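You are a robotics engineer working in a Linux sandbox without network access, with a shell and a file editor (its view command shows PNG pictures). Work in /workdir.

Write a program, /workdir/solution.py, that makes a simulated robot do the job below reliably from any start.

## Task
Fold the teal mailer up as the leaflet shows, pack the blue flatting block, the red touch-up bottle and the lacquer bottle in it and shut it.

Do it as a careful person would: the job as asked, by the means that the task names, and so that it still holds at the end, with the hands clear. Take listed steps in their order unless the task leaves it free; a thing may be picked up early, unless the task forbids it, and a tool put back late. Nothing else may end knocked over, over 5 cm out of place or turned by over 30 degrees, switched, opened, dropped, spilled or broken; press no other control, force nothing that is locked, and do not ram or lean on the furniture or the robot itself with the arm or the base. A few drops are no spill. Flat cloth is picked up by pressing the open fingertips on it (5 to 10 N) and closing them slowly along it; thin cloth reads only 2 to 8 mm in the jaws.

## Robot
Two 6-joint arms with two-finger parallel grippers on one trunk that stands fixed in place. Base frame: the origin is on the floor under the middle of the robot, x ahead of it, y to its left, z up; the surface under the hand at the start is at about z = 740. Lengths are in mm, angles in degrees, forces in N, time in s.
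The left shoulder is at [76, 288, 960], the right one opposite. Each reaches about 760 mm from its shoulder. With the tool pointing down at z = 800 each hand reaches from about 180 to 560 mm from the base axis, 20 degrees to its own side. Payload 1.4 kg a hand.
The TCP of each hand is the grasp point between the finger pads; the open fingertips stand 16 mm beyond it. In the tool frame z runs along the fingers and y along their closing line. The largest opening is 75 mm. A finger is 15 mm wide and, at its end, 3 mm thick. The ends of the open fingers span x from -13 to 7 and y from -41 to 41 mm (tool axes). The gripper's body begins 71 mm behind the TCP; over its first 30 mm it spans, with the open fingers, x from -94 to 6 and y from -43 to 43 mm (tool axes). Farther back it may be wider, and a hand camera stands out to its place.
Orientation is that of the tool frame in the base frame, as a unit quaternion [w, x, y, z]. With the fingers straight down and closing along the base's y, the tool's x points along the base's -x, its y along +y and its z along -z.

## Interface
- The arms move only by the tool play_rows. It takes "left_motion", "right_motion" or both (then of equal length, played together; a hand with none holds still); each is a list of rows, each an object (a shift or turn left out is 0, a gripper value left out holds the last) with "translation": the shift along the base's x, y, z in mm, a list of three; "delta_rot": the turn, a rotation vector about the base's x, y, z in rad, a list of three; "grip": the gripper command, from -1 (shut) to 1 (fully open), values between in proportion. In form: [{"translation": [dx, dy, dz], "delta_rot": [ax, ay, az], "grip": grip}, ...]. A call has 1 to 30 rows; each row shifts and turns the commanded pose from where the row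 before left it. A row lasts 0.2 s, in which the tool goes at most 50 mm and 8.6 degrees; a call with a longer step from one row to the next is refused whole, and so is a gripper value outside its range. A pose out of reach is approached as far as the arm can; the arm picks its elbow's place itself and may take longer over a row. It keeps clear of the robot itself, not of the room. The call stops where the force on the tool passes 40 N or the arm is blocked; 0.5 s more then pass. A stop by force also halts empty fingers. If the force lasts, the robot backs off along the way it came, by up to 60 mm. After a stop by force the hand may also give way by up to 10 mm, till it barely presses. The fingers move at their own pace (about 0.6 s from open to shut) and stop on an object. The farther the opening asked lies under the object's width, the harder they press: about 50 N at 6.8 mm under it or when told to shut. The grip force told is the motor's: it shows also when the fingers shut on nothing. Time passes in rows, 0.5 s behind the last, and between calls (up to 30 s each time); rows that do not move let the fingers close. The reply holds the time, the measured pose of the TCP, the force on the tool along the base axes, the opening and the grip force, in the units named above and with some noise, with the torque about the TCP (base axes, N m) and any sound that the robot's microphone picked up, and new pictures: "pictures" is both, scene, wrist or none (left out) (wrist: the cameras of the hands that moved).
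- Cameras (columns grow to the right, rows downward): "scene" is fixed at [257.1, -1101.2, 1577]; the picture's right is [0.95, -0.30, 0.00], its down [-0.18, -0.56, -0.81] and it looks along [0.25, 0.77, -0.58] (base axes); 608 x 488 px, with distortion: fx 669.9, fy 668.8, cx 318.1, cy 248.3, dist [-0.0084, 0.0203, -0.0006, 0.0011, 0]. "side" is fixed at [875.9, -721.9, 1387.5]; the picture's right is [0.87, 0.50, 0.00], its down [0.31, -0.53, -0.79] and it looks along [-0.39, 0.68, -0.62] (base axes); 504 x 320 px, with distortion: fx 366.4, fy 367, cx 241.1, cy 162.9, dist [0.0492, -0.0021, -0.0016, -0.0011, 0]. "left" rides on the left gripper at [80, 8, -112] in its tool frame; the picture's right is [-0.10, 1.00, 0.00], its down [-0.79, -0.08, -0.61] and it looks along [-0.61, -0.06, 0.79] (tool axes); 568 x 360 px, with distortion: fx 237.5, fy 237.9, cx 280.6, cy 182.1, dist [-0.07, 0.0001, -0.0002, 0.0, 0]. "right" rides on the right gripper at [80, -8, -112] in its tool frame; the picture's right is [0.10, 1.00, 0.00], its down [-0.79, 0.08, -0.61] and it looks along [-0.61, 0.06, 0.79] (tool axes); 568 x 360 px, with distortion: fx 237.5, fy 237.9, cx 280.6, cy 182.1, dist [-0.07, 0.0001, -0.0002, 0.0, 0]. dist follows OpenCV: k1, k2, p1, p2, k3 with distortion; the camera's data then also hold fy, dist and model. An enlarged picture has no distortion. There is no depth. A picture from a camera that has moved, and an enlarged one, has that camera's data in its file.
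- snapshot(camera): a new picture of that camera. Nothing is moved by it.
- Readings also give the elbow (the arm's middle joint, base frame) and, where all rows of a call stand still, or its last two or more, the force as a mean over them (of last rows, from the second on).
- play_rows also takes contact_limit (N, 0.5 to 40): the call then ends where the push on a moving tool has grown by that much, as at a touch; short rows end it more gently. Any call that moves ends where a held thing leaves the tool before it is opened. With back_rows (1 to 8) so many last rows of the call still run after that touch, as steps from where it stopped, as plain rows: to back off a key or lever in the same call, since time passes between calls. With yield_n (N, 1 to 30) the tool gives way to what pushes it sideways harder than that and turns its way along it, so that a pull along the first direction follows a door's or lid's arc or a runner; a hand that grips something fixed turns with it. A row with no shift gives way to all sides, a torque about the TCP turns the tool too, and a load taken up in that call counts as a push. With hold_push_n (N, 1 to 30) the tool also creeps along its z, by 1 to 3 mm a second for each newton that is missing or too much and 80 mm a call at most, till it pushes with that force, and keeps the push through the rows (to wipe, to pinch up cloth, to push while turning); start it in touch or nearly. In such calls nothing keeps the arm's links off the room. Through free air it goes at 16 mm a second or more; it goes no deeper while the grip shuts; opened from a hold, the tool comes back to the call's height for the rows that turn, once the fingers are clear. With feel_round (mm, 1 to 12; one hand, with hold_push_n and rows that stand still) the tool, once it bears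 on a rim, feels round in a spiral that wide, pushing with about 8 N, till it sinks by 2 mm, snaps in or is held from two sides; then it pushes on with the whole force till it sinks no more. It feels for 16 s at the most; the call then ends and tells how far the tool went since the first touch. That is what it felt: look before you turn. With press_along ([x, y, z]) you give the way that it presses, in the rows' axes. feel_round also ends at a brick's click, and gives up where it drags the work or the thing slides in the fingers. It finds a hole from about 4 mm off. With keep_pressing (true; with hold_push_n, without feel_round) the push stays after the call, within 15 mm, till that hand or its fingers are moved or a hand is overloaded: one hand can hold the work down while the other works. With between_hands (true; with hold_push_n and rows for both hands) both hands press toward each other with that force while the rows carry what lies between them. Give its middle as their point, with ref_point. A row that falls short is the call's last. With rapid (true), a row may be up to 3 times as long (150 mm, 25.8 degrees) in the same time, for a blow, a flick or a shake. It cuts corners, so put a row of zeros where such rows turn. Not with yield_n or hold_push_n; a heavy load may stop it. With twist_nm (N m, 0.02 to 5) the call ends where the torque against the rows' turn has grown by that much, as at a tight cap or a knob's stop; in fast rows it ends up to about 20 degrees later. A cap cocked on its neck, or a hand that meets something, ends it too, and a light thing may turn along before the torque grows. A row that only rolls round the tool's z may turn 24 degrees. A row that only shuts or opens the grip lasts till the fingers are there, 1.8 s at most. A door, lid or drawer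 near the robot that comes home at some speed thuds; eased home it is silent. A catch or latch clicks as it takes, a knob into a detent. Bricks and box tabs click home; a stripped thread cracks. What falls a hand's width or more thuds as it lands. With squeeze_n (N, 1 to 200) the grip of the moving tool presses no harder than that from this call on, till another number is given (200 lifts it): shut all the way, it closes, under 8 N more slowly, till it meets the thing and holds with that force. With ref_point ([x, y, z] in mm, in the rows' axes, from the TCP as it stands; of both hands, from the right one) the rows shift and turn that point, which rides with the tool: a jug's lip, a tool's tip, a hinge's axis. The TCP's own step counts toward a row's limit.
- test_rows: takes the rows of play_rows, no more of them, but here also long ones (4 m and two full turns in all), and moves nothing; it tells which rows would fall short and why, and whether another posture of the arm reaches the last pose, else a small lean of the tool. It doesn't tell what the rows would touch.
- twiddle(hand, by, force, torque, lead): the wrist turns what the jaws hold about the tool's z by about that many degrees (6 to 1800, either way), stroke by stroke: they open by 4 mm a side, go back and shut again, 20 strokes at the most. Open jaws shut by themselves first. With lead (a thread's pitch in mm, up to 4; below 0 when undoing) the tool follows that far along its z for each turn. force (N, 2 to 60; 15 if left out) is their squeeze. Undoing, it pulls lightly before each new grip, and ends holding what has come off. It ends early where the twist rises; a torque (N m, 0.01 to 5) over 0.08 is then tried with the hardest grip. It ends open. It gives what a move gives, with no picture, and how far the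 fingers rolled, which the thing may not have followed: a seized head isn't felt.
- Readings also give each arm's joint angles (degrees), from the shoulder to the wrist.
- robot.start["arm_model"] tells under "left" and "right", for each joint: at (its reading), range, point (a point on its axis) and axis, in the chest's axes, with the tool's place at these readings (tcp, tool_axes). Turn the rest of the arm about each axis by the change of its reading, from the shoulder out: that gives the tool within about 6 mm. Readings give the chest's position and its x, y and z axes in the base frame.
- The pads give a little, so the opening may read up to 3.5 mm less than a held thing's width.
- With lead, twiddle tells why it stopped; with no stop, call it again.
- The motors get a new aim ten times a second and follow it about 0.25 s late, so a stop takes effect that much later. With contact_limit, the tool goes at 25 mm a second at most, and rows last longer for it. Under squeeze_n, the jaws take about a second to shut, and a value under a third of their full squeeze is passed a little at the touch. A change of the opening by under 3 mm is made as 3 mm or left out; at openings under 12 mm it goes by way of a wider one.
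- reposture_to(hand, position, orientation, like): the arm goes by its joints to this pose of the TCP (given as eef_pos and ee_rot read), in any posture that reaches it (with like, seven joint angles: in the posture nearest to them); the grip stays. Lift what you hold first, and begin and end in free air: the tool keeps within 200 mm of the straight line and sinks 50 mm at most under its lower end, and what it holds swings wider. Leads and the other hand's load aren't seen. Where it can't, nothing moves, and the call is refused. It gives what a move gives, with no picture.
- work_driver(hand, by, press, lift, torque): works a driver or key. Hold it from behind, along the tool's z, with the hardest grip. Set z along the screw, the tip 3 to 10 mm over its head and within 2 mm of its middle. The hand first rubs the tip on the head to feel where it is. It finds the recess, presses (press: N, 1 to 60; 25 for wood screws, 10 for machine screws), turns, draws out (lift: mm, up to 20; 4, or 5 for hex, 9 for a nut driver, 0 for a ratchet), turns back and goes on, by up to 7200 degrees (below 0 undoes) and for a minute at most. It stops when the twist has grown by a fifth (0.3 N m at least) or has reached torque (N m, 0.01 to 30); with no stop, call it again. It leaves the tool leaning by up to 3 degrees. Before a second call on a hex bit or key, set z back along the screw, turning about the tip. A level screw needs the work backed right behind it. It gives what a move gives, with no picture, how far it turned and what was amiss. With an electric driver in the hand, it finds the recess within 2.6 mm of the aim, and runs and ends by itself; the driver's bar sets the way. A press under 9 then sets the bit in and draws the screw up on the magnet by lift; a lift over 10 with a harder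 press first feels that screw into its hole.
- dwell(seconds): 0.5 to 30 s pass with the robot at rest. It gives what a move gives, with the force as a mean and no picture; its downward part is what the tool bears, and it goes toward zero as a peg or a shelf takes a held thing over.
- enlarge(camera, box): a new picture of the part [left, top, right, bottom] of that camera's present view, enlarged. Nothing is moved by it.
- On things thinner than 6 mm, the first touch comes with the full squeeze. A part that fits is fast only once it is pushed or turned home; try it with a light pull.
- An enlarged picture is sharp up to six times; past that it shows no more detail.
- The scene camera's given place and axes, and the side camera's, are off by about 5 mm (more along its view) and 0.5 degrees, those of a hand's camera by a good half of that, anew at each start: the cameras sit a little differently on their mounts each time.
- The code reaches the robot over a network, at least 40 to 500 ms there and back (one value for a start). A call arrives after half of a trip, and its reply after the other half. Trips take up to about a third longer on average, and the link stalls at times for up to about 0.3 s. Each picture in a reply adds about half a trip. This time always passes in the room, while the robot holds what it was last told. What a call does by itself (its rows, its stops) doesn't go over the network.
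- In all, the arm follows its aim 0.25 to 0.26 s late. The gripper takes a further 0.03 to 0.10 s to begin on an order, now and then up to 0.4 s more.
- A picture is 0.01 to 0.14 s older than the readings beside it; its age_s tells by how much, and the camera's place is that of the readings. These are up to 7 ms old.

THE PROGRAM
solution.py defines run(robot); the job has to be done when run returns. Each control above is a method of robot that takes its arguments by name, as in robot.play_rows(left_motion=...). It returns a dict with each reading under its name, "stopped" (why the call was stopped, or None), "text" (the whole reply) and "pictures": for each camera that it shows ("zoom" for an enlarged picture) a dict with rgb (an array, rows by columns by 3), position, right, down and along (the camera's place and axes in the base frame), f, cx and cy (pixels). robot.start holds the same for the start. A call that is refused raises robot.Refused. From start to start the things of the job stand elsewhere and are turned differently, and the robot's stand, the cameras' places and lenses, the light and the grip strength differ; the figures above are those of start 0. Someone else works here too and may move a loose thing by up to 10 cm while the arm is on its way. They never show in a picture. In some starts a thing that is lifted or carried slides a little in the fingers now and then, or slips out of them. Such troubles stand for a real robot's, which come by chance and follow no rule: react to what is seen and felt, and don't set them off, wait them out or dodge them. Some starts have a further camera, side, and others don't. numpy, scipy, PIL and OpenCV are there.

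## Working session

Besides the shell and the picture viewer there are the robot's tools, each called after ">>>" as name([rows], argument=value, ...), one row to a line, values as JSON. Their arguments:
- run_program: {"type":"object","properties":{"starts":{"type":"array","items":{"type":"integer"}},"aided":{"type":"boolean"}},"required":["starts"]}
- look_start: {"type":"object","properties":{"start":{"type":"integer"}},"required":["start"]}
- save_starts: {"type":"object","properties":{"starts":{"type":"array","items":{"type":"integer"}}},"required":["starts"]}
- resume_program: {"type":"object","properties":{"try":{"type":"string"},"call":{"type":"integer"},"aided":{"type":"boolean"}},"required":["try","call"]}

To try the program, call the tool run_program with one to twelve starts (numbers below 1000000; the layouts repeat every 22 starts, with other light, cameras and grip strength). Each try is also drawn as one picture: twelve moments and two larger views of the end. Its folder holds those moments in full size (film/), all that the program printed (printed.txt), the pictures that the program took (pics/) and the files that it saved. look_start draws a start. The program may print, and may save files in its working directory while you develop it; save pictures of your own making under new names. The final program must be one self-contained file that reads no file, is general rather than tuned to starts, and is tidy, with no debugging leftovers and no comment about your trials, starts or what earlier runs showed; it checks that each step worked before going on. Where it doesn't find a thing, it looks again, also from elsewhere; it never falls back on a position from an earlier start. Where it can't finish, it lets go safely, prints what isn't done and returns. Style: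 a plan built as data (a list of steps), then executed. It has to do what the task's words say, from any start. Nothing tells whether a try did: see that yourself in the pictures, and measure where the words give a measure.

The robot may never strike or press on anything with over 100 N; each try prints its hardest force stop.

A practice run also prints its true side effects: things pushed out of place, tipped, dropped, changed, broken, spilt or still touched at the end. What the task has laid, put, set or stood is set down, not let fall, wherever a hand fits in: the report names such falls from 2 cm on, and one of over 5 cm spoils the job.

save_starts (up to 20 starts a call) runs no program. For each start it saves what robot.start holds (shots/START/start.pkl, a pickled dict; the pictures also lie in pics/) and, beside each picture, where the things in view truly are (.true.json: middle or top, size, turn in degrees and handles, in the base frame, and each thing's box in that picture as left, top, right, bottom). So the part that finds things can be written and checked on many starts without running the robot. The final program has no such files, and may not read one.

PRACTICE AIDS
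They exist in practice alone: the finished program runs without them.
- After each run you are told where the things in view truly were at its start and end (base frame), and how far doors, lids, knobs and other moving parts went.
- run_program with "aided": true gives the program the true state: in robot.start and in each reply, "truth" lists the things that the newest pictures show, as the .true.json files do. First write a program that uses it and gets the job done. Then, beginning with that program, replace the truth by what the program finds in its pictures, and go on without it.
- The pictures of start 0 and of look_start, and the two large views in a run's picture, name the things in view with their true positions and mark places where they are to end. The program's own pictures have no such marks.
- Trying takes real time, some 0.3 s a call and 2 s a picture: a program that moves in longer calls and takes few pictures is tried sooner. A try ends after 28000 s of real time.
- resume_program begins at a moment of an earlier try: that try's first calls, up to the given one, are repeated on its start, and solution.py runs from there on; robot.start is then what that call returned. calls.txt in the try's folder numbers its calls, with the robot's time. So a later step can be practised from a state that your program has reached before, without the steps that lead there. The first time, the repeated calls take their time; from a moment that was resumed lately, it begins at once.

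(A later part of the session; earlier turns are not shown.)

View /workdir/m.jpg

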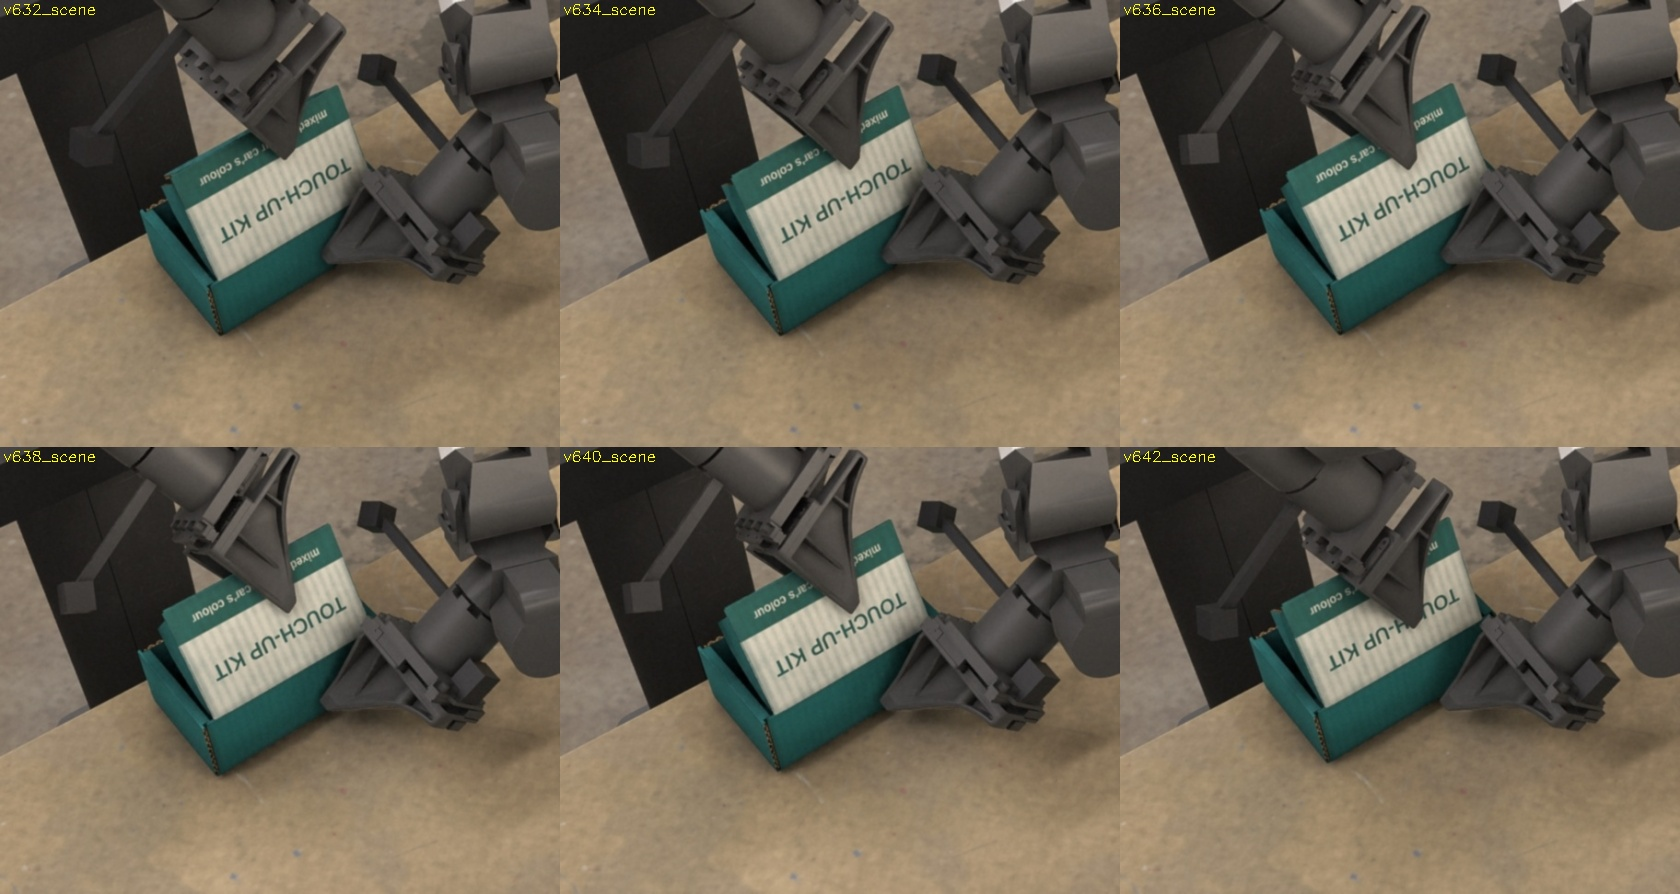

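```bash
cd /workdir; ./sh 071_start0 "== step 9 " 75 | grep -v "^ [0-9]" | cut -c1-210 | head -44; ls runs/071_start0/v4[2-9]* runs/071_start0/v5* | xargs -n1 basename | tr '\n' ' '
```

```text
== step 9 press the right side wall home call 402
-- let_go [] 402
look 409 [0.72 0.77 0.34] [405.7 -5. -97.3] front=88 back=88 lid=4 LFE=80 | true [414, -11] y-99 front=90 RI=98 RT=81
-- seat_side [right] 409
[76. -5.2 64.8] [-0.2 -2.8 22.8]
peek 415 [414, -11] y-99 back=89 front=90
look 422 [0.73 0.68 0.45] [405.6 -6.3 -97.3] front=88 back=88 lid=3 LFE=81 | true [414, -11] y-99 front=90
== step 10 fold the left side wall up and lock it call 422
-- hold_front [right] 422
pinch 2.3
-- right_back [left] 427
-- close_side [left] 427
peek 436 [416, -14] y-99 front=91 LI=5 LO=83 LT=6
[-68.7 32. 50.6] 36.0
peek 439 [430, -29] y-107 front=91 LI=60 LT=98
[-63.3 31. 52.4] 15.4
peek 445 [428, -28] y-106 front=91 LI=63 LT=98
sq 10 [-70.1 16.3 47.3] 16.2 8.9 [1.5 0.1 2.3]
# 451 stopped in row 1 (left hand): the arm was blocked
peek 452 [427, -25] y-102 front=90 LI=64 LT=97
sq 16 [-68.3 14.8 41. ] 17.7 12.9 [1.6 0. 4.2]
peek 459 [426, -24] y-101 front=90 LI=63 LT=98
sq 22 [-68.3 13.4 39.6] 18 19 [2. 0. 2.7]
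peek 466 [426, -24] y-101 front=90 LI=64 LT=98
sq 10 [-68. 13.9 39.2] 18.3 7.2 [ 1.9 -0.7 4.1]
peek 473 [426, -24] y-101 front=90 LI=64 LT=98
sq 16 [-68.4 11.9 35.1] 19.7 14.4 [ 2.8 -0.4 2. ]
# 480 stopped in row 1 (left hand): the arm was blocked
peek 481 [426, -24] y-101 front=90 LI=67 LT=96
sq 26 [-68. 10.5 33.3] 19.1 23.1 [ 1.7 -0.4 2. ]
peek 489 [425, -23] y-101 front=90 LI=69
# 491 left hand out of reach, approached as far as the arm can: row 1 (row 1: the arm can't take that pose from this posture; short by 0 mm and 7 degrees)
FAILED 492 [close_side] Trouble("the left wall's tab would not click into the floor") 
look 506 [0.79 0.73 0.31] [449.2 22.5 -94.4] front=88 back=89 lid=4 LFE=81 LO=51 LT=53 LI=50 | true [457, 16] y-96 front=90 LI=40 LO=50 LT=58 lid=2
-- hold_front [right] 506
pinch 0.00
FAILED 512 [hold_front pinch] Trouble('the right hand missed the front wall') 
look 524 [0.79 0.44 0.61] [438.2 17.1 -99.7] front=87 back=88 lid=4 LFE=81 LO=51 LT=54 LI=50 | true [446, 12] y-101 front=89 LI=40 LO=49 LT=58 lid=2
-- hold_front [right] 524
pinch 0.00
FAILED 530 [hold_front pinch] Trouble('the right hand missed the front wall') 
v422_left.jpg v422_right.jpg v422_scene.jpg v435_right.jpg v436_scene.jpg v439_right.jpg v445_right.jpg v452_right.jpg v459_right.jpg v466_right.jpg v473_right.jpg v481_right.jpg v489_right.jpg v506_left.jpg v506_right.jpg v506_scene.jpg v524_left.jpg v524_right.jpg v524_scene.jpg 
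```

```bash
cd /workdir; wc -l src/*; cat mk.sh; cat st; cat sh
```

```text
  174 src/a_geo.py
  114 src/b_arm.py
  271 src/c_see.py
  209 src/d_fit.py
  131 src/e_rig.py
  274 src/f_steps.py
  246 src/g_walls.py
   92 src/h_sides.py
  126 src/i_lid.py
  232 src/j_things.py
   63 src/k_plan.py
    1 src/y_flags.py
  103 src/z_dev.py
 2036 total
#!/bin/bash
# mk.sh [last] [run step]
cd /workdir; { cat src/[a-z]_*.py; echo "LAST=${1:-None}"; if [ -n "$2" ]; then echo "RESUME=('$2',$3)"; else echo "RESUME=None"; fi; } > solution.py
python -m pyflakes solution.py 2>/dev/null | head; python -c "import ast;ast.parse(open('solution.py').read())"
[ -n "$2" ] && grep "== \(step\|end\) $3 " runs/$2*/log.txt; true
#!/bin/bash
# st n: one line per run
date +%T; for d in $(ls -d /workdir/runs/*|tail -${1:-4}); do echo "$(basename $d): $(grep '== \(step\|end\)' $d/log.txt | tail -1) | $(grep FAILED $d/log.txt | cut -c1-400)"; done
#!/bin/bash
# sh run pattern lines : tidy log excerpt
grep -A${3:-30} -m${M:-1} -F -e "$2" /workdir/runs/$1/log.txt | grep -v "! moved" | sed -E "s/ (LFE|LBE|LO|LT|LI|RFE|RBE|RO|RT|RI)=(8[5-9]|9[0-5])\b//g; s/740. +-?0. +-?0. //; s/\.0([], ])/\1/g; s/, 74[12]\]/]/; s/ t0//; s/; the commanded pose.*//" | cut -c1-${W:-240}
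```

```bash
cd /workdir; cat src/a_geo.py src/b_arm.py
```

```text
import cv2
import numpy as np
from scipy.spatial.transform import Rotation

TABLE = 740.0
CARD = 3.0
UP = np.array([0.0, 0.0, 1.0])
TIP = np.array([0.0, 0.0, 16.0])
CORNER = np.array([5.0, 0.0, 16.0])
HANDS = ("left", "right")
OTHER = {"left": "right", "right": "left"}
OUTWARD = {"left": 1, "right": -1}


class Trouble(Exception):
    """A step did not come out as it should."""


# ---------------------------------------------------------------- geometry

def vec(*values):
    return np.array(values, float)


def unit(v):
    return np.asarray(v, float) / np.linalg.norm(v)


def limited(v, most):
    return v * most / max(most, np.linalg.norm(v))


def sin(degrees):
    return np.sin(np.radians(degrees))


def cos(degrees):
    return np.cos(np.radians(degrees))


def wrap(degrees):
    return (degrees + 180) % 360 - 180


def heading(degrees):
    return vec(cos(degrees), sin(degrees), 0)


def bearing(v):
    return np.degrees(np.arctan2(v[1], v[0]))


def rot(rotvec):
    return cv2.Rodrigues(np.asarray(rotvec, float))[0]


def turn(axis, degrees):
    return rot(np.asarray(axis, float) * np.radians(degrees))


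def rotvec(R):
    return Rotation.from_matrix(R).as_rotvec()


def inside(polygon, points):
    a, b = polygon, np.roll(polygon, -1, 0)
    x, y = points[:, :1], points[:, 1:2]
    cut = (b[:, 0] - a[:, 0]) * (y - a[:, 1]) / (b[:, 1] - a[:, 1] + 1e-12) + a[:, 0]
    return (((a[:, 1] > y) != (b[:, 1] > y)) & (x < cut)).sum(1) % 2 == 1


# ---------------------------------------------------------------- the mailer
# Its frame lies under the middle of the floor panel: u to the right, v toward the lid, w up.

def make_panels():
    """name: (parent, point on the crease, axis that folds it inward, outline on the flat blank)"""
    def arc(u, v, radius, first, last, n):
        return [(u + radius * cos(t), v + radius * sin(t)) for t in np.linspace(first, last, n)]

    def strip(u0, u1, half0, half1):
        return [(u0, -half0), (u1, -half1), (u1, half1), (u0, half0)]

    def band(half, v0, v1):
        return [(-half, v0), (half, v0), (half, v1), (-half, v1)]

    panels = {
        "floor": (None, (0, 0), (1, 0), band(85.7, -49, 49)),
        "front": ("floor", (0, -49), (-1, 0),
                  [(-82.4, -49), (-82.4, -114)] + arc(0, -114, 11, 180, 0, 7) + [(82.4, -114), (82.4, -49)]),
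        "back": ("floor", (0, 49), (1, 0), band(82.4, 49, 114)),
        "lid": ("back", (0, 114), (1, 0), band(74.4, 114, 208.6)),
        "tuck": ("lid", (0, 208.6), (1, 0),
                 [(-69.4, 208.6), (69.4, 208.6)] + arc(45.4, 243, 24, 0, 90, 5) + arc(-45.4, 243, 24, 90, 180, 5)),
    }
    ear = [(82.4, 52), (123, 52), (126.5, 55.5), (126.5, 97), (102, 111), (82.4, 112)]
    wing = [(74.4, 117), (84, 118), (94, 122), (104, 129), (116, 140), (129.5, 156), (129.5, 182), (74.4, 202)]
    for sign, side in ((-1, "left "), (1, "right ")):
        for name, parent, outline in (
                ("front ear", "front", [(u, -v) for u, v in ear[::-1]]),
                ("back ear", "back", ear),
                ("wing", "lid", wing),
                ("outer", "floor", strip(85.7, 150.8, 50, 50)),
                ("top", side + "outer", strip(150.8, 157.5, 46, 46)),
                ("inner", side + "top", strip(157.5, 219.5, 46, 43.5))):
            panels[side + name] = (parent, (sign * outline[0][0], 0), (0, -sign),
                                   [(sign * u, v) for u, v in outline[::sign]])
    return {name: (parent, vec(*point, CARD / 2), vec(*axis, 0), np.array(outline, float))
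            for name, (parent, point, axis, outline) in panels.items()}


def make_rim(spacing=4.0):
    """Points along all outlines: their panel, place, outward direction and whether they lie on a crease."""
    rows = []
    for index, name in enumerate(NAMES):
        outline = PANELS[name][3]
        for a, b in zip(outline, np.roll(outline, -1, 0)):
            n = max(1, round(np.linalg.norm(b - a) / spacing))
            out = unit([b[1] - a[1], a[0] - b[0]])
            points = a + np.outer((np.arange(n) + 0.5) / n, b - a)
            crease = np.any([inside(PANELS[m][3], points + 0.4 * out) for m in NAMES if m != name], 0)
            rows += [(index, *point, *out, flag) for point, flag in zip(points, crease)]
    rows = np.array(rows)
    return rows[:, 0].astype(int), rows[:, 1:3], rows[:, 3:5], rows[:, 5] > 0


def hangs_on(name, crease):
    return name is not None and (name == crease or hangs_on(PANELS[name][0], crease))


PANELS = make_panels()
NAMES = list(PANELS)
CREASES = NAMES[1:]
RIM_PANEL, RIM_POINT, RIM_OUT, RIM_CREASE = make_rim()
HANGS_ON = np.array([[hangs_on(name, crease) for crease in CREASES] for name in NAMES])


class Mailer:
    """Its state: place (3), tilt about x and y, yaw, then the angle of every crease (mm, degrees)."""
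    KEYS = ["x", "y", "z", "tilt x", "tilt y", "yaw"] + CREASES

    def __init__(self, state):
        self.state = np.array(state, float)
        self.p = self.state[:3]
        self.R = rot(np.radians([state[3], state[4], 0])) @ turn(UP, state[5])
        self.u, self.v = self.R[:, 0], self.R[:, 1]

    @classmethod
    def lying(cls, x, y, yaw):
        return cls([x, y, TABLE, 0, 0, yaw] + [0] * len(CREASES))

    def __getitem__(self, key):
        return self.state[self.KEYS.index(key)]

    def at(self, u, v, w=0.0):
        return self.p + self.R @ vec(u, v, w)

    def local(self, points):
        return (points - self.p) @ self.R

    def frames(self):
        frames = {"floor": (self.R, self.p)}
        for name, angle in zip(CREASES, self.state[6:]):
            parent, point, axis, _ = PANELS[name]
            R, p = frames[parent]
            fold = turn(axis, angle)
            frames[name] = (R @ fold, p + R @ (point - fold @ point))
        return frames

    def on(self, panel, u, v, w=CARD / 2):
        """Where a point of the flat blank is now."""
        R, p = self.frames()[panel]
        return p + R @ vec(u, v, w)


# ---------------------------------------------------------------- the arms

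class Arm:
    """One arm's kinematics, and the errors between its readings and where the hand truly is.

    error: joint offsets (6, degrees), sag under its weight (6, degrees), camera mount (3 mm, 3 degrees).
    """
    JOINTS = [0, 1, 3, 4, 5, 6]
    ERROR_SPREAD = vec(1.2, 1.8, 2.2, 3, 3, 3, 0, .3, .5, .7, .3, 0, 2.2, 2.2, 2.2, .3, .3, .3)
    PLAY_SPREAD = vec(.1, .1, .12, .25, .25, .25)
    STIFFNESS = vec(80, 80, 80, 10, 10, 10)

    def __init__(self, name, start):
        model, chest = start["arm_model"][name], np.array(start["chest position"], float)
        self.name = name
        self.q0 = np.array(model["at"], float)[self.JOINTS]
        self.limits = np.array(model["range"], float)[self.JOINTS]
        self.points = np.array(model["point"], float)[self.JOINTS] + chest
        self.axes = np.array([unit(model["axis"][j]) for j in self.JOINTS])
        self.tcp = np.array(model["tcp"], float) + chest
        self.R0 = Rotation.from_matrix(np.array(model["tool_axes"]).T).as_matrix()
        self.base = vec(*self.points[0][:2], TABLE)
        self.error = np.zeros(18)
        self.read(start)
        self.resync()
        self.unsure = False

    def read(self, reply):
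        self.q = np.array(reply[self.name + "_joint angles"], float)[self.JOINTS]
        self.read_p = np.array(reply[self.name + "_eef_pos"], float)
        self.read_R = Rotation.from_quat(np.roll(reply[self.name + "_ee_rot"], -1)).as_matrix()
        self.gap = reply[self.name + "_finger_gap"]
        self.force = np.array(reply[self.name + "_force"], float)

    def resync(self):
        """After a stop the robot's command is where the hand has got to."""
        self.command, self.aim, self.aim_q = (self.read_p, self.read_R), self.pose(), self.q
        self.push, self.unsure = np.zeros(3), True

    def forward(self, q):
        R, t, points, axes = np.eye(3), np.zeros(3), [], []
        for point, axis, angle in zip(self.points, self.axes, q - self.q0):
            points.append(R @ point + t)
            axes.append(R @ axis)
            joint = turn(axis, angle)
            R, t = R @ joint, t + R @ (point - joint @ point)
        return R @ self.tcp + t, R @ self.R0, np.array(points), np.array(axes)

    def inverse(self, p, R, q=None):
        """Joint angles for a pose, and how far they keep from their limits (below zero: out of reach)."""
        q = vec(bearing(p - self.base), 40, 90, 35, 90, 0) if q is None else q
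        for _ in range(30):
            p_now, R_now, points, axes = self.forward(q)
            miss = np.r_[p - p_now, 200 * rotvec(R @ R_now.T)]
            if np.linalg.norm(miss) < 0.2:
                q = wrap(q)
                return q, np.minimum(q - self.limits[:, 0], self.limits[:, 1] - q).min()
            J = np.vstack([np.cross(axes, p_now - points).T, 200 * axes.T])
            step = np.degrees(J.T @ np.linalg.solve(J @ J.T + 9 * np.eye(6), miss))
            q = q + step * min(1, 25 / np.abs(step).max())
        return np.clip(wrap(q), *self.limits.T), -90.0

    def offsets(self, q, error):
        p, _, points, axes = self.forward(q)
        return error[:6] + error[6:12] * (np.cross(p - points, -UP) * axes).sum(1) / 400

    def drift(self, q, error, play=0):
        """The rigid motion (R, t) from the hand as read at these joint angles to the true hand."""
        p0, R0 = self.forward(q)[:2]
        p1, R1 = self.forward(q + self.offsets(q, error) + play)[:2]
        return R1 @ R0.T, p1 - R1 @ R0.T @ p0

    def pose(self):
        R, t = self.drift(self.q, self.error)
        return R @ self.read_p + t, R @ self.read_R

    def tip(self, offset=TIP):
        p, R = self.pose()
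        return p + R @ offset

    def command_for(self, p, R, push=np.zeros(3)):
        """The pose to ask for so that the hand truly goes to (p, R) while its fingertips push with a force."""
        q, margin = self.inverse(p, R, self.aim_q)
        if margin > -20:
            self.aim_q = q - self.offsets(q, self.error)
        drift, t = self.drift(self.aim_q, self.error)
        p0, R0, points, axes = self.forward(self.aim_q)
        give = np.cross(axes, p0 + R0 @ TIP - points) @ push / 1000 / self.STIFFNESS
        p1, R1 = self.forward(self.aim_q + np.degrees(give))[:2]
        return drift.T @ (p - t) + p1 - p0, R1 @ R0.T @ drift.T @ R


def tool(along, closing, camera):
    """The hand's orientation: fingers along one direction, closing along another, its camera toward a third."""
    z = unit(along)
    x = unit(np.cross(closing, z))
    x = x if x @ camera > 0 else -x
    return np.column_stack([x, np.cross(z, x), z])


def leaning(toward, tilt):
    """A direction that leans from straight down toward a level one."""
    return unit([toward[0], toward[1], 0]) * sin(tilt) - UP * cos(tilt)


def raised(pose, height):
    return pose[0] + height * UP, pose[1]


def tip_at(point, R, offset=TIP):
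    """The pose that puts a point of the hand (the fingertips, unless told otherwise) at a place."""
    return point - R @ offset, R
```

```bash
cd /workdir; cat src/e_rig.py src/f_steps.py
```

```text
# ---------------------------------------------------------------- moving and looking

class Rig:
    """The robot, moved in true poses."""

    def __init__(self, robot):
        self.robot = robot
        self.arms = {hand: Arm(hand, robot.start) for hand in HANDS}
        self.known = Estimate(self.arms)
        self.fixed = {name: View(name, picture) for name, picture in robot.start["pictures"].items() if name not in HANDS}
        self.things = make_things()
        self.edge = None
        self.holder = None
        self.locked = set()
        self.stopped = None
        self.clicks = 0

    @property
    def mailer(self):
        return self.known.mailer

    def take(self, reply):
        self.clicks += sum(line.count("click") for line in reply["text"].split("\n") if line.startswith("heard"))
        for arm in self.arms.values():
            if arm.name + "_eef_pos" in reply:
                arm.read(reply)
        return reply

    def line(self, hand, poses, step=35.0, swing=7.0):
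        """Poses a row apart, on straight lines from the hand's present aim through the given ones."""
        (p, R), path = self.arms[hand].aim, []
        for p_next, R_next in poses:
            change = rotvec(R_next @ R.T)
            n = int(np.ceil(max(np.linalg.norm(p_next - p) / step, np.degrees(np.linalg.norm(change)) / swing, 0.5)))
            path += [(p + (p_next - p) * t, rot(change * t) @ R) for t in np.arange(1, n + 1) / n]
            p, R = p_next, R_next
        return path

    def play(self, paths, gaps=None, pushes=None, **options):
        """Run paths {hand: poses}, together. False if it was cut short.

        gaps {hand: opening, or one for each pose}; pushes {hand: force to build up on the way and then keep}.
        """
        n = max(len(path) for path in paths.values())
        rows = {}
        for hand, path in paths.items():
            arm, gap = self.arms[hand], (gaps or {}).get(hand)
            push = (pushes or {}).get(hand)
            push = arm.push if push is None else push
            p, R = arm.command
            rows[hand] = []
            for i in range(n):
                k = (i * len(path)) // n
                p_next, R_next = arm.command_for(*path[k], arm.push + (push - arm.push) * (i + 1) / n)
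                shift, change = p_next - p, rotvec(R_next @ R.T)
                shift *= min(1, 48 / (np.linalg.norm(shift) + 1e-9))
                change *= min(1, 0.147 / (np.linalg.norm(change) + 1e-9))
                row = {"translation": shift.tolist(), "delta_rot": change.tolist()}
                if gap is not None:
                    row["grip"] = float(np.clip((gap if np.isscalar(gap) else gap[k]) / 37.5 - 1, -1, 1))
                rows[hand].append(row)
                p, R = p + shift, rot(change) @ R
            arm.command, arm.aim, arm.push = (p, R), path[-1], push
        for first in range(0, n, 30):
            try:
                reply = self.take(self.robot.play_rows(**{h + "_motion": r[first:first + 30] for h, r in rows.items()}, **options))
                self.stopped = reply["stopped"] or ("out of reach" if "out of reach" in reply["text"] else None)
            except self.robot.Refused as refusal:
                self.stopped = str(refusal)
            if self.stopped:
                for hand in paths:
                    self.arms[hand].resync()
                return False
        return True

    def move(self, hand, *poses, gap=None, push=None, step=35.0, swing=7.0, **options):
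        return self.play({hand: self.line(hand, poses, step, swing)}, {hand: gap}, {hand: push}, **options)

    def bear(self, hand, push, rows=5):
        return self.play({hand: [self.arms[hand].aim] * rows}, pushes={hand: push})

    def recover(self, hand):
        """After a stop the robot's command isn't known exactly: set it anew, in free air."""
        arm = self.arms[hand]
        if getattr(arm, "unsure", False):
            p, R = arm.command_for(*arm.aim)
            self.take(self.robot.reposture_to(hand=hand, position=p.tolist(), like=np.insert(arm.q, 2, 0).tolist(),
                                              orientation=np.roll(Rotation.from_matrix(R).as_quat(), 1).tolist()))
            arm.command, arm.unsure = (p, R), False

    def shift(self, hand, by, **options):
        p, R = self.arms[hand].aim
        return self.move(hand, (p + by, R), **options)

    def grip(self, hand, gap, **options):
        return self.play({hand: [self.arms[hand].aim] * 2}, {hand: gap}, **options)

    def wait(self, seconds):
        self.take(self.robot.dwell(seconds=seconds))

    def picture(self, name, around=None, half=300.0):
        if name in HANDS:
            arm = self.arms[name]
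            for _ in range(4):
                before = arm.read_p
                reply = self.take(self.robot.snapshot(camera=name))
                if np.linalg.norm(arm.read_p - before) < 0.6:
                    break
                note("  unsteady", np.linalg.norm(arm.read_p - before))
            return self.known.place(View(name, reply["pictures"][name], arm))
        if around is None:
            return self.known.place(View(name, self.take(self.robot.snapshot(camera=name))["pictures"][name]))
        camera = self.known.place(self.fixed[name])
        size = camera.size / 2 * min(1, 2 * half * camera.f[0] / np.linalg.norm(around - camera.p) / camera.size[0])
        middle = np.clip(camera.project(around), size, camera.size - size)
        box = [int(round(value)) for value in np.r_[middle - size, middle + size]]
        return self.known.place(View(name, self.take(self.robot.enlarge(camera=name, box=box))["pictures"]["zoom"]))

    def look(self, *cameras, tries=0):
        """Fit the mailer to new pictures. The arms' errors may change with it, and their aims are kept true."""
        before = {hand: arm.drift(arm.aim_q, arm.error) for hand, arm in self.arms.items()}
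        views = [self.picture(name, self.mailer.at(0, 30, 40)) for name in cameras]
        self.shares = self.known.fit_any(views, tries)
        for hand, arm in self.arms.items():
            (R0, t0), (R1, t1), (p, R) = before[hand], arm.drift(arm.aim_q, arm.error), arm.aim
            arm.aim = (R1 @ R0.T @ (p - t0) + t1, R1 @ R0.T @ R)
        if max(self.shares) < 0.2 and len(cameras) > 1:
            raise Trouble("the mailer is not where it should be")
        return views


# ---------------------------------------------------------------- steps
AHEAD = vec(1, 0, 0)
TOWARD_ROBOT = -AHEAD
NO_PUSH = np.zeros(3)
OVERHANG = 36


def rest_pose(hand):
    return vec(290, 330 * OUTWARD[hand], 960), tool(-UP, vec(0, 1, 0), TOWARD_ROBOT)


def reaching(arm, point, tilt, roll=0):
    """Fingers leaning away from the arm's base, the camera on the near side unless rolled."""
    out = unit([*(point - arm.base)[:2], 0])
    return tool(leaning(out, tilt), np.cross(UP, out), -out - UP) @ turn(UP, roll * OUTWARD[arm.name])


def steepest(arm, point, roll=0):
    """Fingertips at a point, leaning no more than the reach asks for."""
    for tilt in range(0, 61, 4):
        pose = tip_at(point, reaching(arm, point, tilt, roll))
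        if arm.inverse(*pose)[1] > 12:
            return pose
    raise Trouble(f"the {arm.name} hand cannot reach {point.round()}")


def watching(arm, target, distance, tilt, roll, clear=0):
    """A pose from which the hand's camera looks at a target, tipped up by some degrees to keep the fingers clear of it."""
    R = reaching(arm, target, tilt + clear, roll)
    return target - R @ (vec(80, 0, -112) + distance * vec(-sin(38 - clear), 0, cos(38 - clear))), R


def rest(rig, *hands):
    hands = hands or HANDS
    paths = {}
    for hand in hands:
        p, R = rig.arms[hand].aim
        paths[hand] = rig.line(hand, [(vec(p[0], p[1], max(p[2], 880)), R), rest_pose(hand)])
    rig.play(paths)
    for hand in hands:
        rig.recover(hand)


def find_blank(rig):
    """Look from the resting place, and from others if the blank is not seen well enough from there."""
    rest(rig)
    for x, y in [(None, None)] + LOOKOUTS:
        views = [rig.picture(hand) if x is None else look_out(rig, hand, x, max(y, 200)) for hand in HANDS]
        m, share = match_blank(views + [rig.picture("scene")])
        note("blank", m.state[[0, 1, 5]], share, truth_of("teal mailer"))
        if share > 0.65:
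            rig.known.suppose({"x": (m["x"], 15), "y": (m["y"], 15), "z": (TABLE, 0), "yaw": (m["yaw"], 3)})
            rig.look("scene", tries=40)
            return
    raise Trouble("the blank is nowhere to be seen")


def calibrate(rig):
    """Look at the flat blank from several sides, which tells how the arms' readings are off."""
    first = rig.edge is None
    rig.known.doubt_cameras()
    moved(rig, 10)
    for hand in HANDS:
        arm, count, shares = rig.arms[hand], 0, []
        rest(rig, OTHER[hand])
        for tilt, roll in ((0, 0), (20, 0), (15, 70), (35, 60), (15, -60)):
            for distance in (260, 320, 380, 440):
                p, R = watching(arm, rig.mailer.at(0, 40), distance, tilt, roll)
                if p[2] > TABLE + 85 and arm.inverse(p, R)[1] > 8:
                    rig.move(hand, (p, R), gap=75)
                    if first and count < 3:
                        rig.known.fit_fingertips(rig.picture(hand))
                    rig.look(hand, tries=80 if first and count < 3 else 0)
                    shares.append(rig.shares[0])
                    count += 1
                    break
        note(hand, shares, rig.mailer.state[[0, 1, 5]], truth_of("teal mailer"))
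    rig.known.trust_cameras()
    rest(rig)


def edge_profile(view, xs):
    """For each x, along how much of that line the picture shows the bench beginning."""
    pixels = view.project(bench_grid(np.r_[xs[0] - vec(3, 2, 1), xs, xs[-1] + vec(1, 2, 3)], np.arange(-380, 500, 4)))
    colour = np.log(view.sample(view.image, pixels) + 15)
    usable = view.shows(pixels) & (view.sample(cv2.dilate(view.teal, np.ones((5, 5))), pixels) < 0.04)
    usable = usable[:, 6:] & usable[:, :-6] & (view.sample(view.colours["bench"], pixels)[:, 6:] > 0.5)
    change = cv2.blur(colour[:, 6:] - colour[:, :-6], (1, 7))
    change = np.linalg.norm(change, axis=2) + 2 * np.abs(change[..., 0] - change[..., 2])
    return np.convolve((change / (change + 0.3) * ramp(change, 0.08, 0.2) * usable).mean(0), np.ones(5) / 5, "same")


def find_bench_edge(rig):
    """The bench's front edge is the line that three cameras agree on. A look from right above it tells it exactly."""
    xs = np.arange(170, min(400, rig.mailer.at(0, BALANCE.imag)[0]))
    profiles = [edge_profile(rig.picture(name), xs) for name in ("scene", *HANDS)]
    agreed = sum(np.sqrt(np.convolve(profile, np.hanning(19), "same")) for profile in profiles)
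    rough = xs[agreed.argmax()]
    rig.move("left", (vec(rough + 30, 90, 900), tool(-UP, AHEAD, vec(0, 1, 0))))
    near = rough + np.arange(-14, 15)
    close = edge_profile(rig.picture("left"), near)
    rig.edge = float(near[close.argmax()])
    note("edge", rig.edge, close.max(), rough, agreed.max(), agreed[np.abs(xs - rough) > 20].max(), [(xs[p.argmax()], p.max()) for p in profiles])
    rest(rig, "left")


def fingertip_at(arm, point):
    """Shut fingertips at a point, leaning no more than the reach asks for."""
    tilt = np.clip((np.linalg.norm((point - arm.base)[:2]) - 450) / 4, 0, 48)
    return tip_at(point, reaching(arm, point, tilt), CORNER)


def settle(rig, hand, goal, axes=(1, 1, 1), offset=TIP, within=2.0, tries=3, step=8):
    """The soft arm stops short: ask for more till a point of the hand is at its goal."""
    for _ in range(tries):
        miss = (goal - rig.arms[hand].tip(offset)) * axes
        if np.linalg.norm(miss) < within:
            break
        rig.shift(hand, miss * min(1, 20 / np.linalg.norm(miss)), step=step)


def trace(rig, hand, legs, most=28.0, **options):
    """Go through legs of (pose, gap) rows. What the fingertips lag by after one leg is made up for in the next."""
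    arm, extra = rig.arms[hand], np.zeros(3)
    for leg in legs:
        rig.play({hand: [(p + extra, R) for (p, R), _ in leg]}, {hand: [gap for _, gap in leg]}, **options)
        p, R = leg[-1][0]
        lag = p + R @ TIP - arm.tip()
        extra = limited(extra + 0.8 * lag, most)
        note("lag", lag @ rig.mailer.R, arm.gap), peek(rig, "scene")


def sweep(rig, hand, against, facing, angles, force, most=25.0):
    """Push a panel round its crease, asking for more wherever the fingertips lag behind the arc."""
    arm, extra = rig.arms[hand], np.zeros(3)
    for angle in angles:
        p, R = against(angle)
        for _ in range(3):
            rig.move(hand, (p + extra, R), step=6, push=force * facing(angle))
            lag = p + R @ TIP - arm.tip()
            extra = np.clip(limited(extra + 0.7 * lag, most), vec(-most, -most, -6), most)
            if np.linalg.norm(lag) < (3 if angle == angles[-1] else 7):
                break


def press_on(rig, hand, point, R, force=12, gap=0, hover=60):
    rig.move(hand, tip_at(point + hover * UP, R), gap=gap)
    rig.recover(hand)
    rig.move(hand, tip_at(point + 10 * UP, R), step=20)
    rig.move(hand, tip_at(point, R), step=4)
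    rig.bear(hand, -force * UP, 6)


def lift_off(rig, hand, height=80):
    p, R = rig.arms[hand].pose()
    rig.move(hand, (p + 3 * UP, R), (p + 8 * UP, R), push=NO_PUSH)
    rig.shift(hand, (height - 8) * UP)


BALANCE = 55j
HULL = np.array([s * u + 1j * v for s in (-1, 1) for u, v in ((82, -114), (126, -100), (220, -44), (220, 44), (129, 182), (60, 262))])
PUSHES = [(s * u + 1j * v, s * du + 1j * dv) for s in (-1, 1) for u, v, du, dv in (
    (45, -114, 0, 1), (126.5, -80, -1, 0), (190, -45, 0, 1), (219.5, 22, -1, 0), (219.5, -22, -1, 0), (190, 45, 0, -1),
    (129.5, 168, -1, 0), (105, 191, -0.34, -0.94), (69.4, 232, -1, 0), (25, 267, 0, -1))]


def spin(degrees):
    return np.exp(1j * np.radians(degrees))


def off_the_blank(u, v):
    """How far points lie outside the flat blank."""
    return np.minimum.reduce([np.maximum(np.abs(u) - half, np.abs(v - middle) - depth)
                              for half, middle, depth in ((220, 0, 50), (130, 44, 158), (70, 238, 29))])


def pushed(rig, middle, yaw, steps=26):
    """What pushing on an edge would do to the flat blank, 10 mm a step. Places on the bench are complex numbers here.

    For each push and step: where the fingertip is, the blank's middle and yaw, and the hand that can do it.
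    """
    lever = np.repeat([point - BALANCE for point, _ in PUSHES], 3)
    normal = np.repeat([way for _, way in PUSHES], 3)
    way = 10 * normal * np.tile(spin(vec(-20, 0, 20)), len(PUSHES))
    rate = np.degrees((np.conj(lever) * way).imag / (135 ** 2 + np.abs(lever) ** 2))
    yaws = yaw + rate[:, None] * np.arange(steps + 1)
    contact = middle + spin(yaw) * lever[:, None] + np.cumsum(spin(yaws) * way[:, None], 1) - spin(yaw) * way[:, None]
    finger = contact - 6 * spin(yaws) * normal[:, None]
    finger[:, 0] -= 18 * spin(yaw) * normal
    middles = contact - spin(yaws) * lever[:, None]
    far = np.array([np.maximum.accumulate(np.abs(finger - complex(*rig.arms[hand].base[:2])), 1) for hand in HANDS])
    hull = middles[..., None] + spin(yaws)[..., None] * (HULL - BALANCE)
    outside = np.maximum.reduce([170 - hull.real, hull.real - rig.edge - 460, np.abs(hull.imag) - 300]).max(2).clip(0)
    worse = np.maximum.accumulate((outside - outside[:, :1]).clip(0), 1)
    possible = (far.min(0) < 620) & (np.minimum.accumulate(finger.real, 1) > rig.edge + 18)
    for thing in rig.things:
        place = complex(*thing.p[:2])
        local = (place - middles) / spin(yaws) + BALANCE
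        pushed_along = (20 + thing.size[0] / 2 - off_the_blank(local.real, local.imag)).clip(0)
        worse += np.maximum.accumulate((pushed_along - pushed_along[:, :1]).clip(0), 1)
        possible &= np.minimum.accumulate(np.abs(finger - place), 1) > 60
    effort = np.where(possible, 2 * worse + 0.4 * np.arange(steps + 1) + 0.1 * (far.min(0) - 500).clip(0), np.inf)
    return finger, middles, yaws, far.argmin(0), effort


def turn_blank(rig):
    """Push the flat blank round till its front faces the robot, a little way in from the edge of the bench."""
    goal = rig.edge + 114 + 55 + 35

    def miss(middle, yaw):
        return 2.5 * np.abs(wrap(yaw + 90)) + np.abs(middle - goal)

    for _ in range(12):
        m = rig.mailer
        middle = complex(*m.at(0, BALANCE.imag)[:2])
        if abs(wrap(m["yaw"] + 90)) < 14 and -25 < (middle - goal).real < 70 and abs(middle.imag) < 50:
            return
        finger, middles, yaws, hands, effort = pushed(rig, middle, m["yaw"])
        now = miss(middles, yaws) + effort
        choices = []
        for push in np.argsort(now[:, 2:].min(1))[:30]:
            for n in {2 + now[push, 2:].argmin(), 8, 16}:
                after = pushed(rig, middles[push, n], yaws[push, n])
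                then = (miss(*after[1:3]) + after[4]).min() + effort[push, n]
                choices.append((then + 0.4 * now[push, n], push, n))
        _, push, n = min(choices)
        hand = HANDS[hands[push, n]]
        arm, path = rig.arms[hand], [vec(z.real, z.imag, TABLE) for z in finger[push, :n + 1]]
        origin = middles[push, n] - spin(yaws[push, n]) * BALANCE
        note("stroke", hand, m.local(path[0]), path[0], path[-1], vec(origin.real, origin.imag, wrap(yaws[push, n])))
        rest(rig, OTHER[hand])
        touch_down(rig, {hand: path[0]})
        rig.move(hand, *[fingertip_at(arm, point - 4 * UP) for point in path[1:]], step=15)
        lift_off(rig, hand, 150)
        for key, value, spread in (("x", origin.real, 8 + n), ("y", origin.imag, 8 + n), ("yaw", yaws[push, n], 3 + n / 2)):
            rig.known.expect(key, value, spread)
        rig.look("left", "right", "scene", tries=60)
    raise Trouble("the blank would not turn to face the robot")


def touch_down(rig, points):
    for height, step in ((60, 35), (10, 20), (-4, 4)):
        rig.play({hand: rig.line(hand, [fingertip_at(rig.arms[hand], point + height * UP)], step)
                  for hand, point in points.items()}, dict.fromkeys(points, 0))


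def overhang_front(rig):
    """Both hands push on the side walls' far edges till the front wall stands out over the edge of the bench."""
    for _ in range(3):
        m = rig.mailer
        overhang = rig.edge - m.at(-45, -114)[0]
        note("overhang", overhang, m.state[[0, 1, 5]])
        if abs(overhang - OVERHANG) < 9 and abs(wrap(m["yaw"] + 90)) < 4:
            return
        starts = {hand: m.at(-185 * OUTWARD[hand], 45 + 24) for hand in HANDS}
        ends = {hand: vec(rig.edge - OVERHANG + 4 + 114 + 45, m["y"] + 185 * OUTWARD[hand], TABLE) for hand in HANDS}
        touch_down(rig, starts)
        level = max(min(point[0] for point in starts.values()), ends["left"][0])
        for x in (level, ends["left"][0]):
            rig.play({h: rig.line(h, [fingertip_at(rig.arms[h], vec(x + 2, ends[h][1], TABLE - 4))], 8) for h in HANDS})
        for hand in HANDS:
            settle(rig, hand, ends[hand], (1, 0, 0), vec(8, 0, 16), within=1.5)
        rig.play({h: rig.line(h, [(rig.arms[h].pose()[0] + by, rig.arms[h].aim[1]) for by in (vec(8, 0, 6), vec(-60, 0, 140))]) for h in HANDS})
        for key, value, spread in (("x", rig.edge - OVERHANG + 114, 6), ("y", m["y"], 15), ("yaw", -90, 3)):
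            rig.known.expect(key, value, spread)
        rig.look("left", "right", "scene", tries=30)
    raise Trouble("the blank would not slide to the edge of the bench")


def lower_tip(R, gap):
    """The inner corner of the lower fingertip, in the tool's axes."""
    return vec(0, -np.sign(R[2, 1]) * gap / 2, 16)
```

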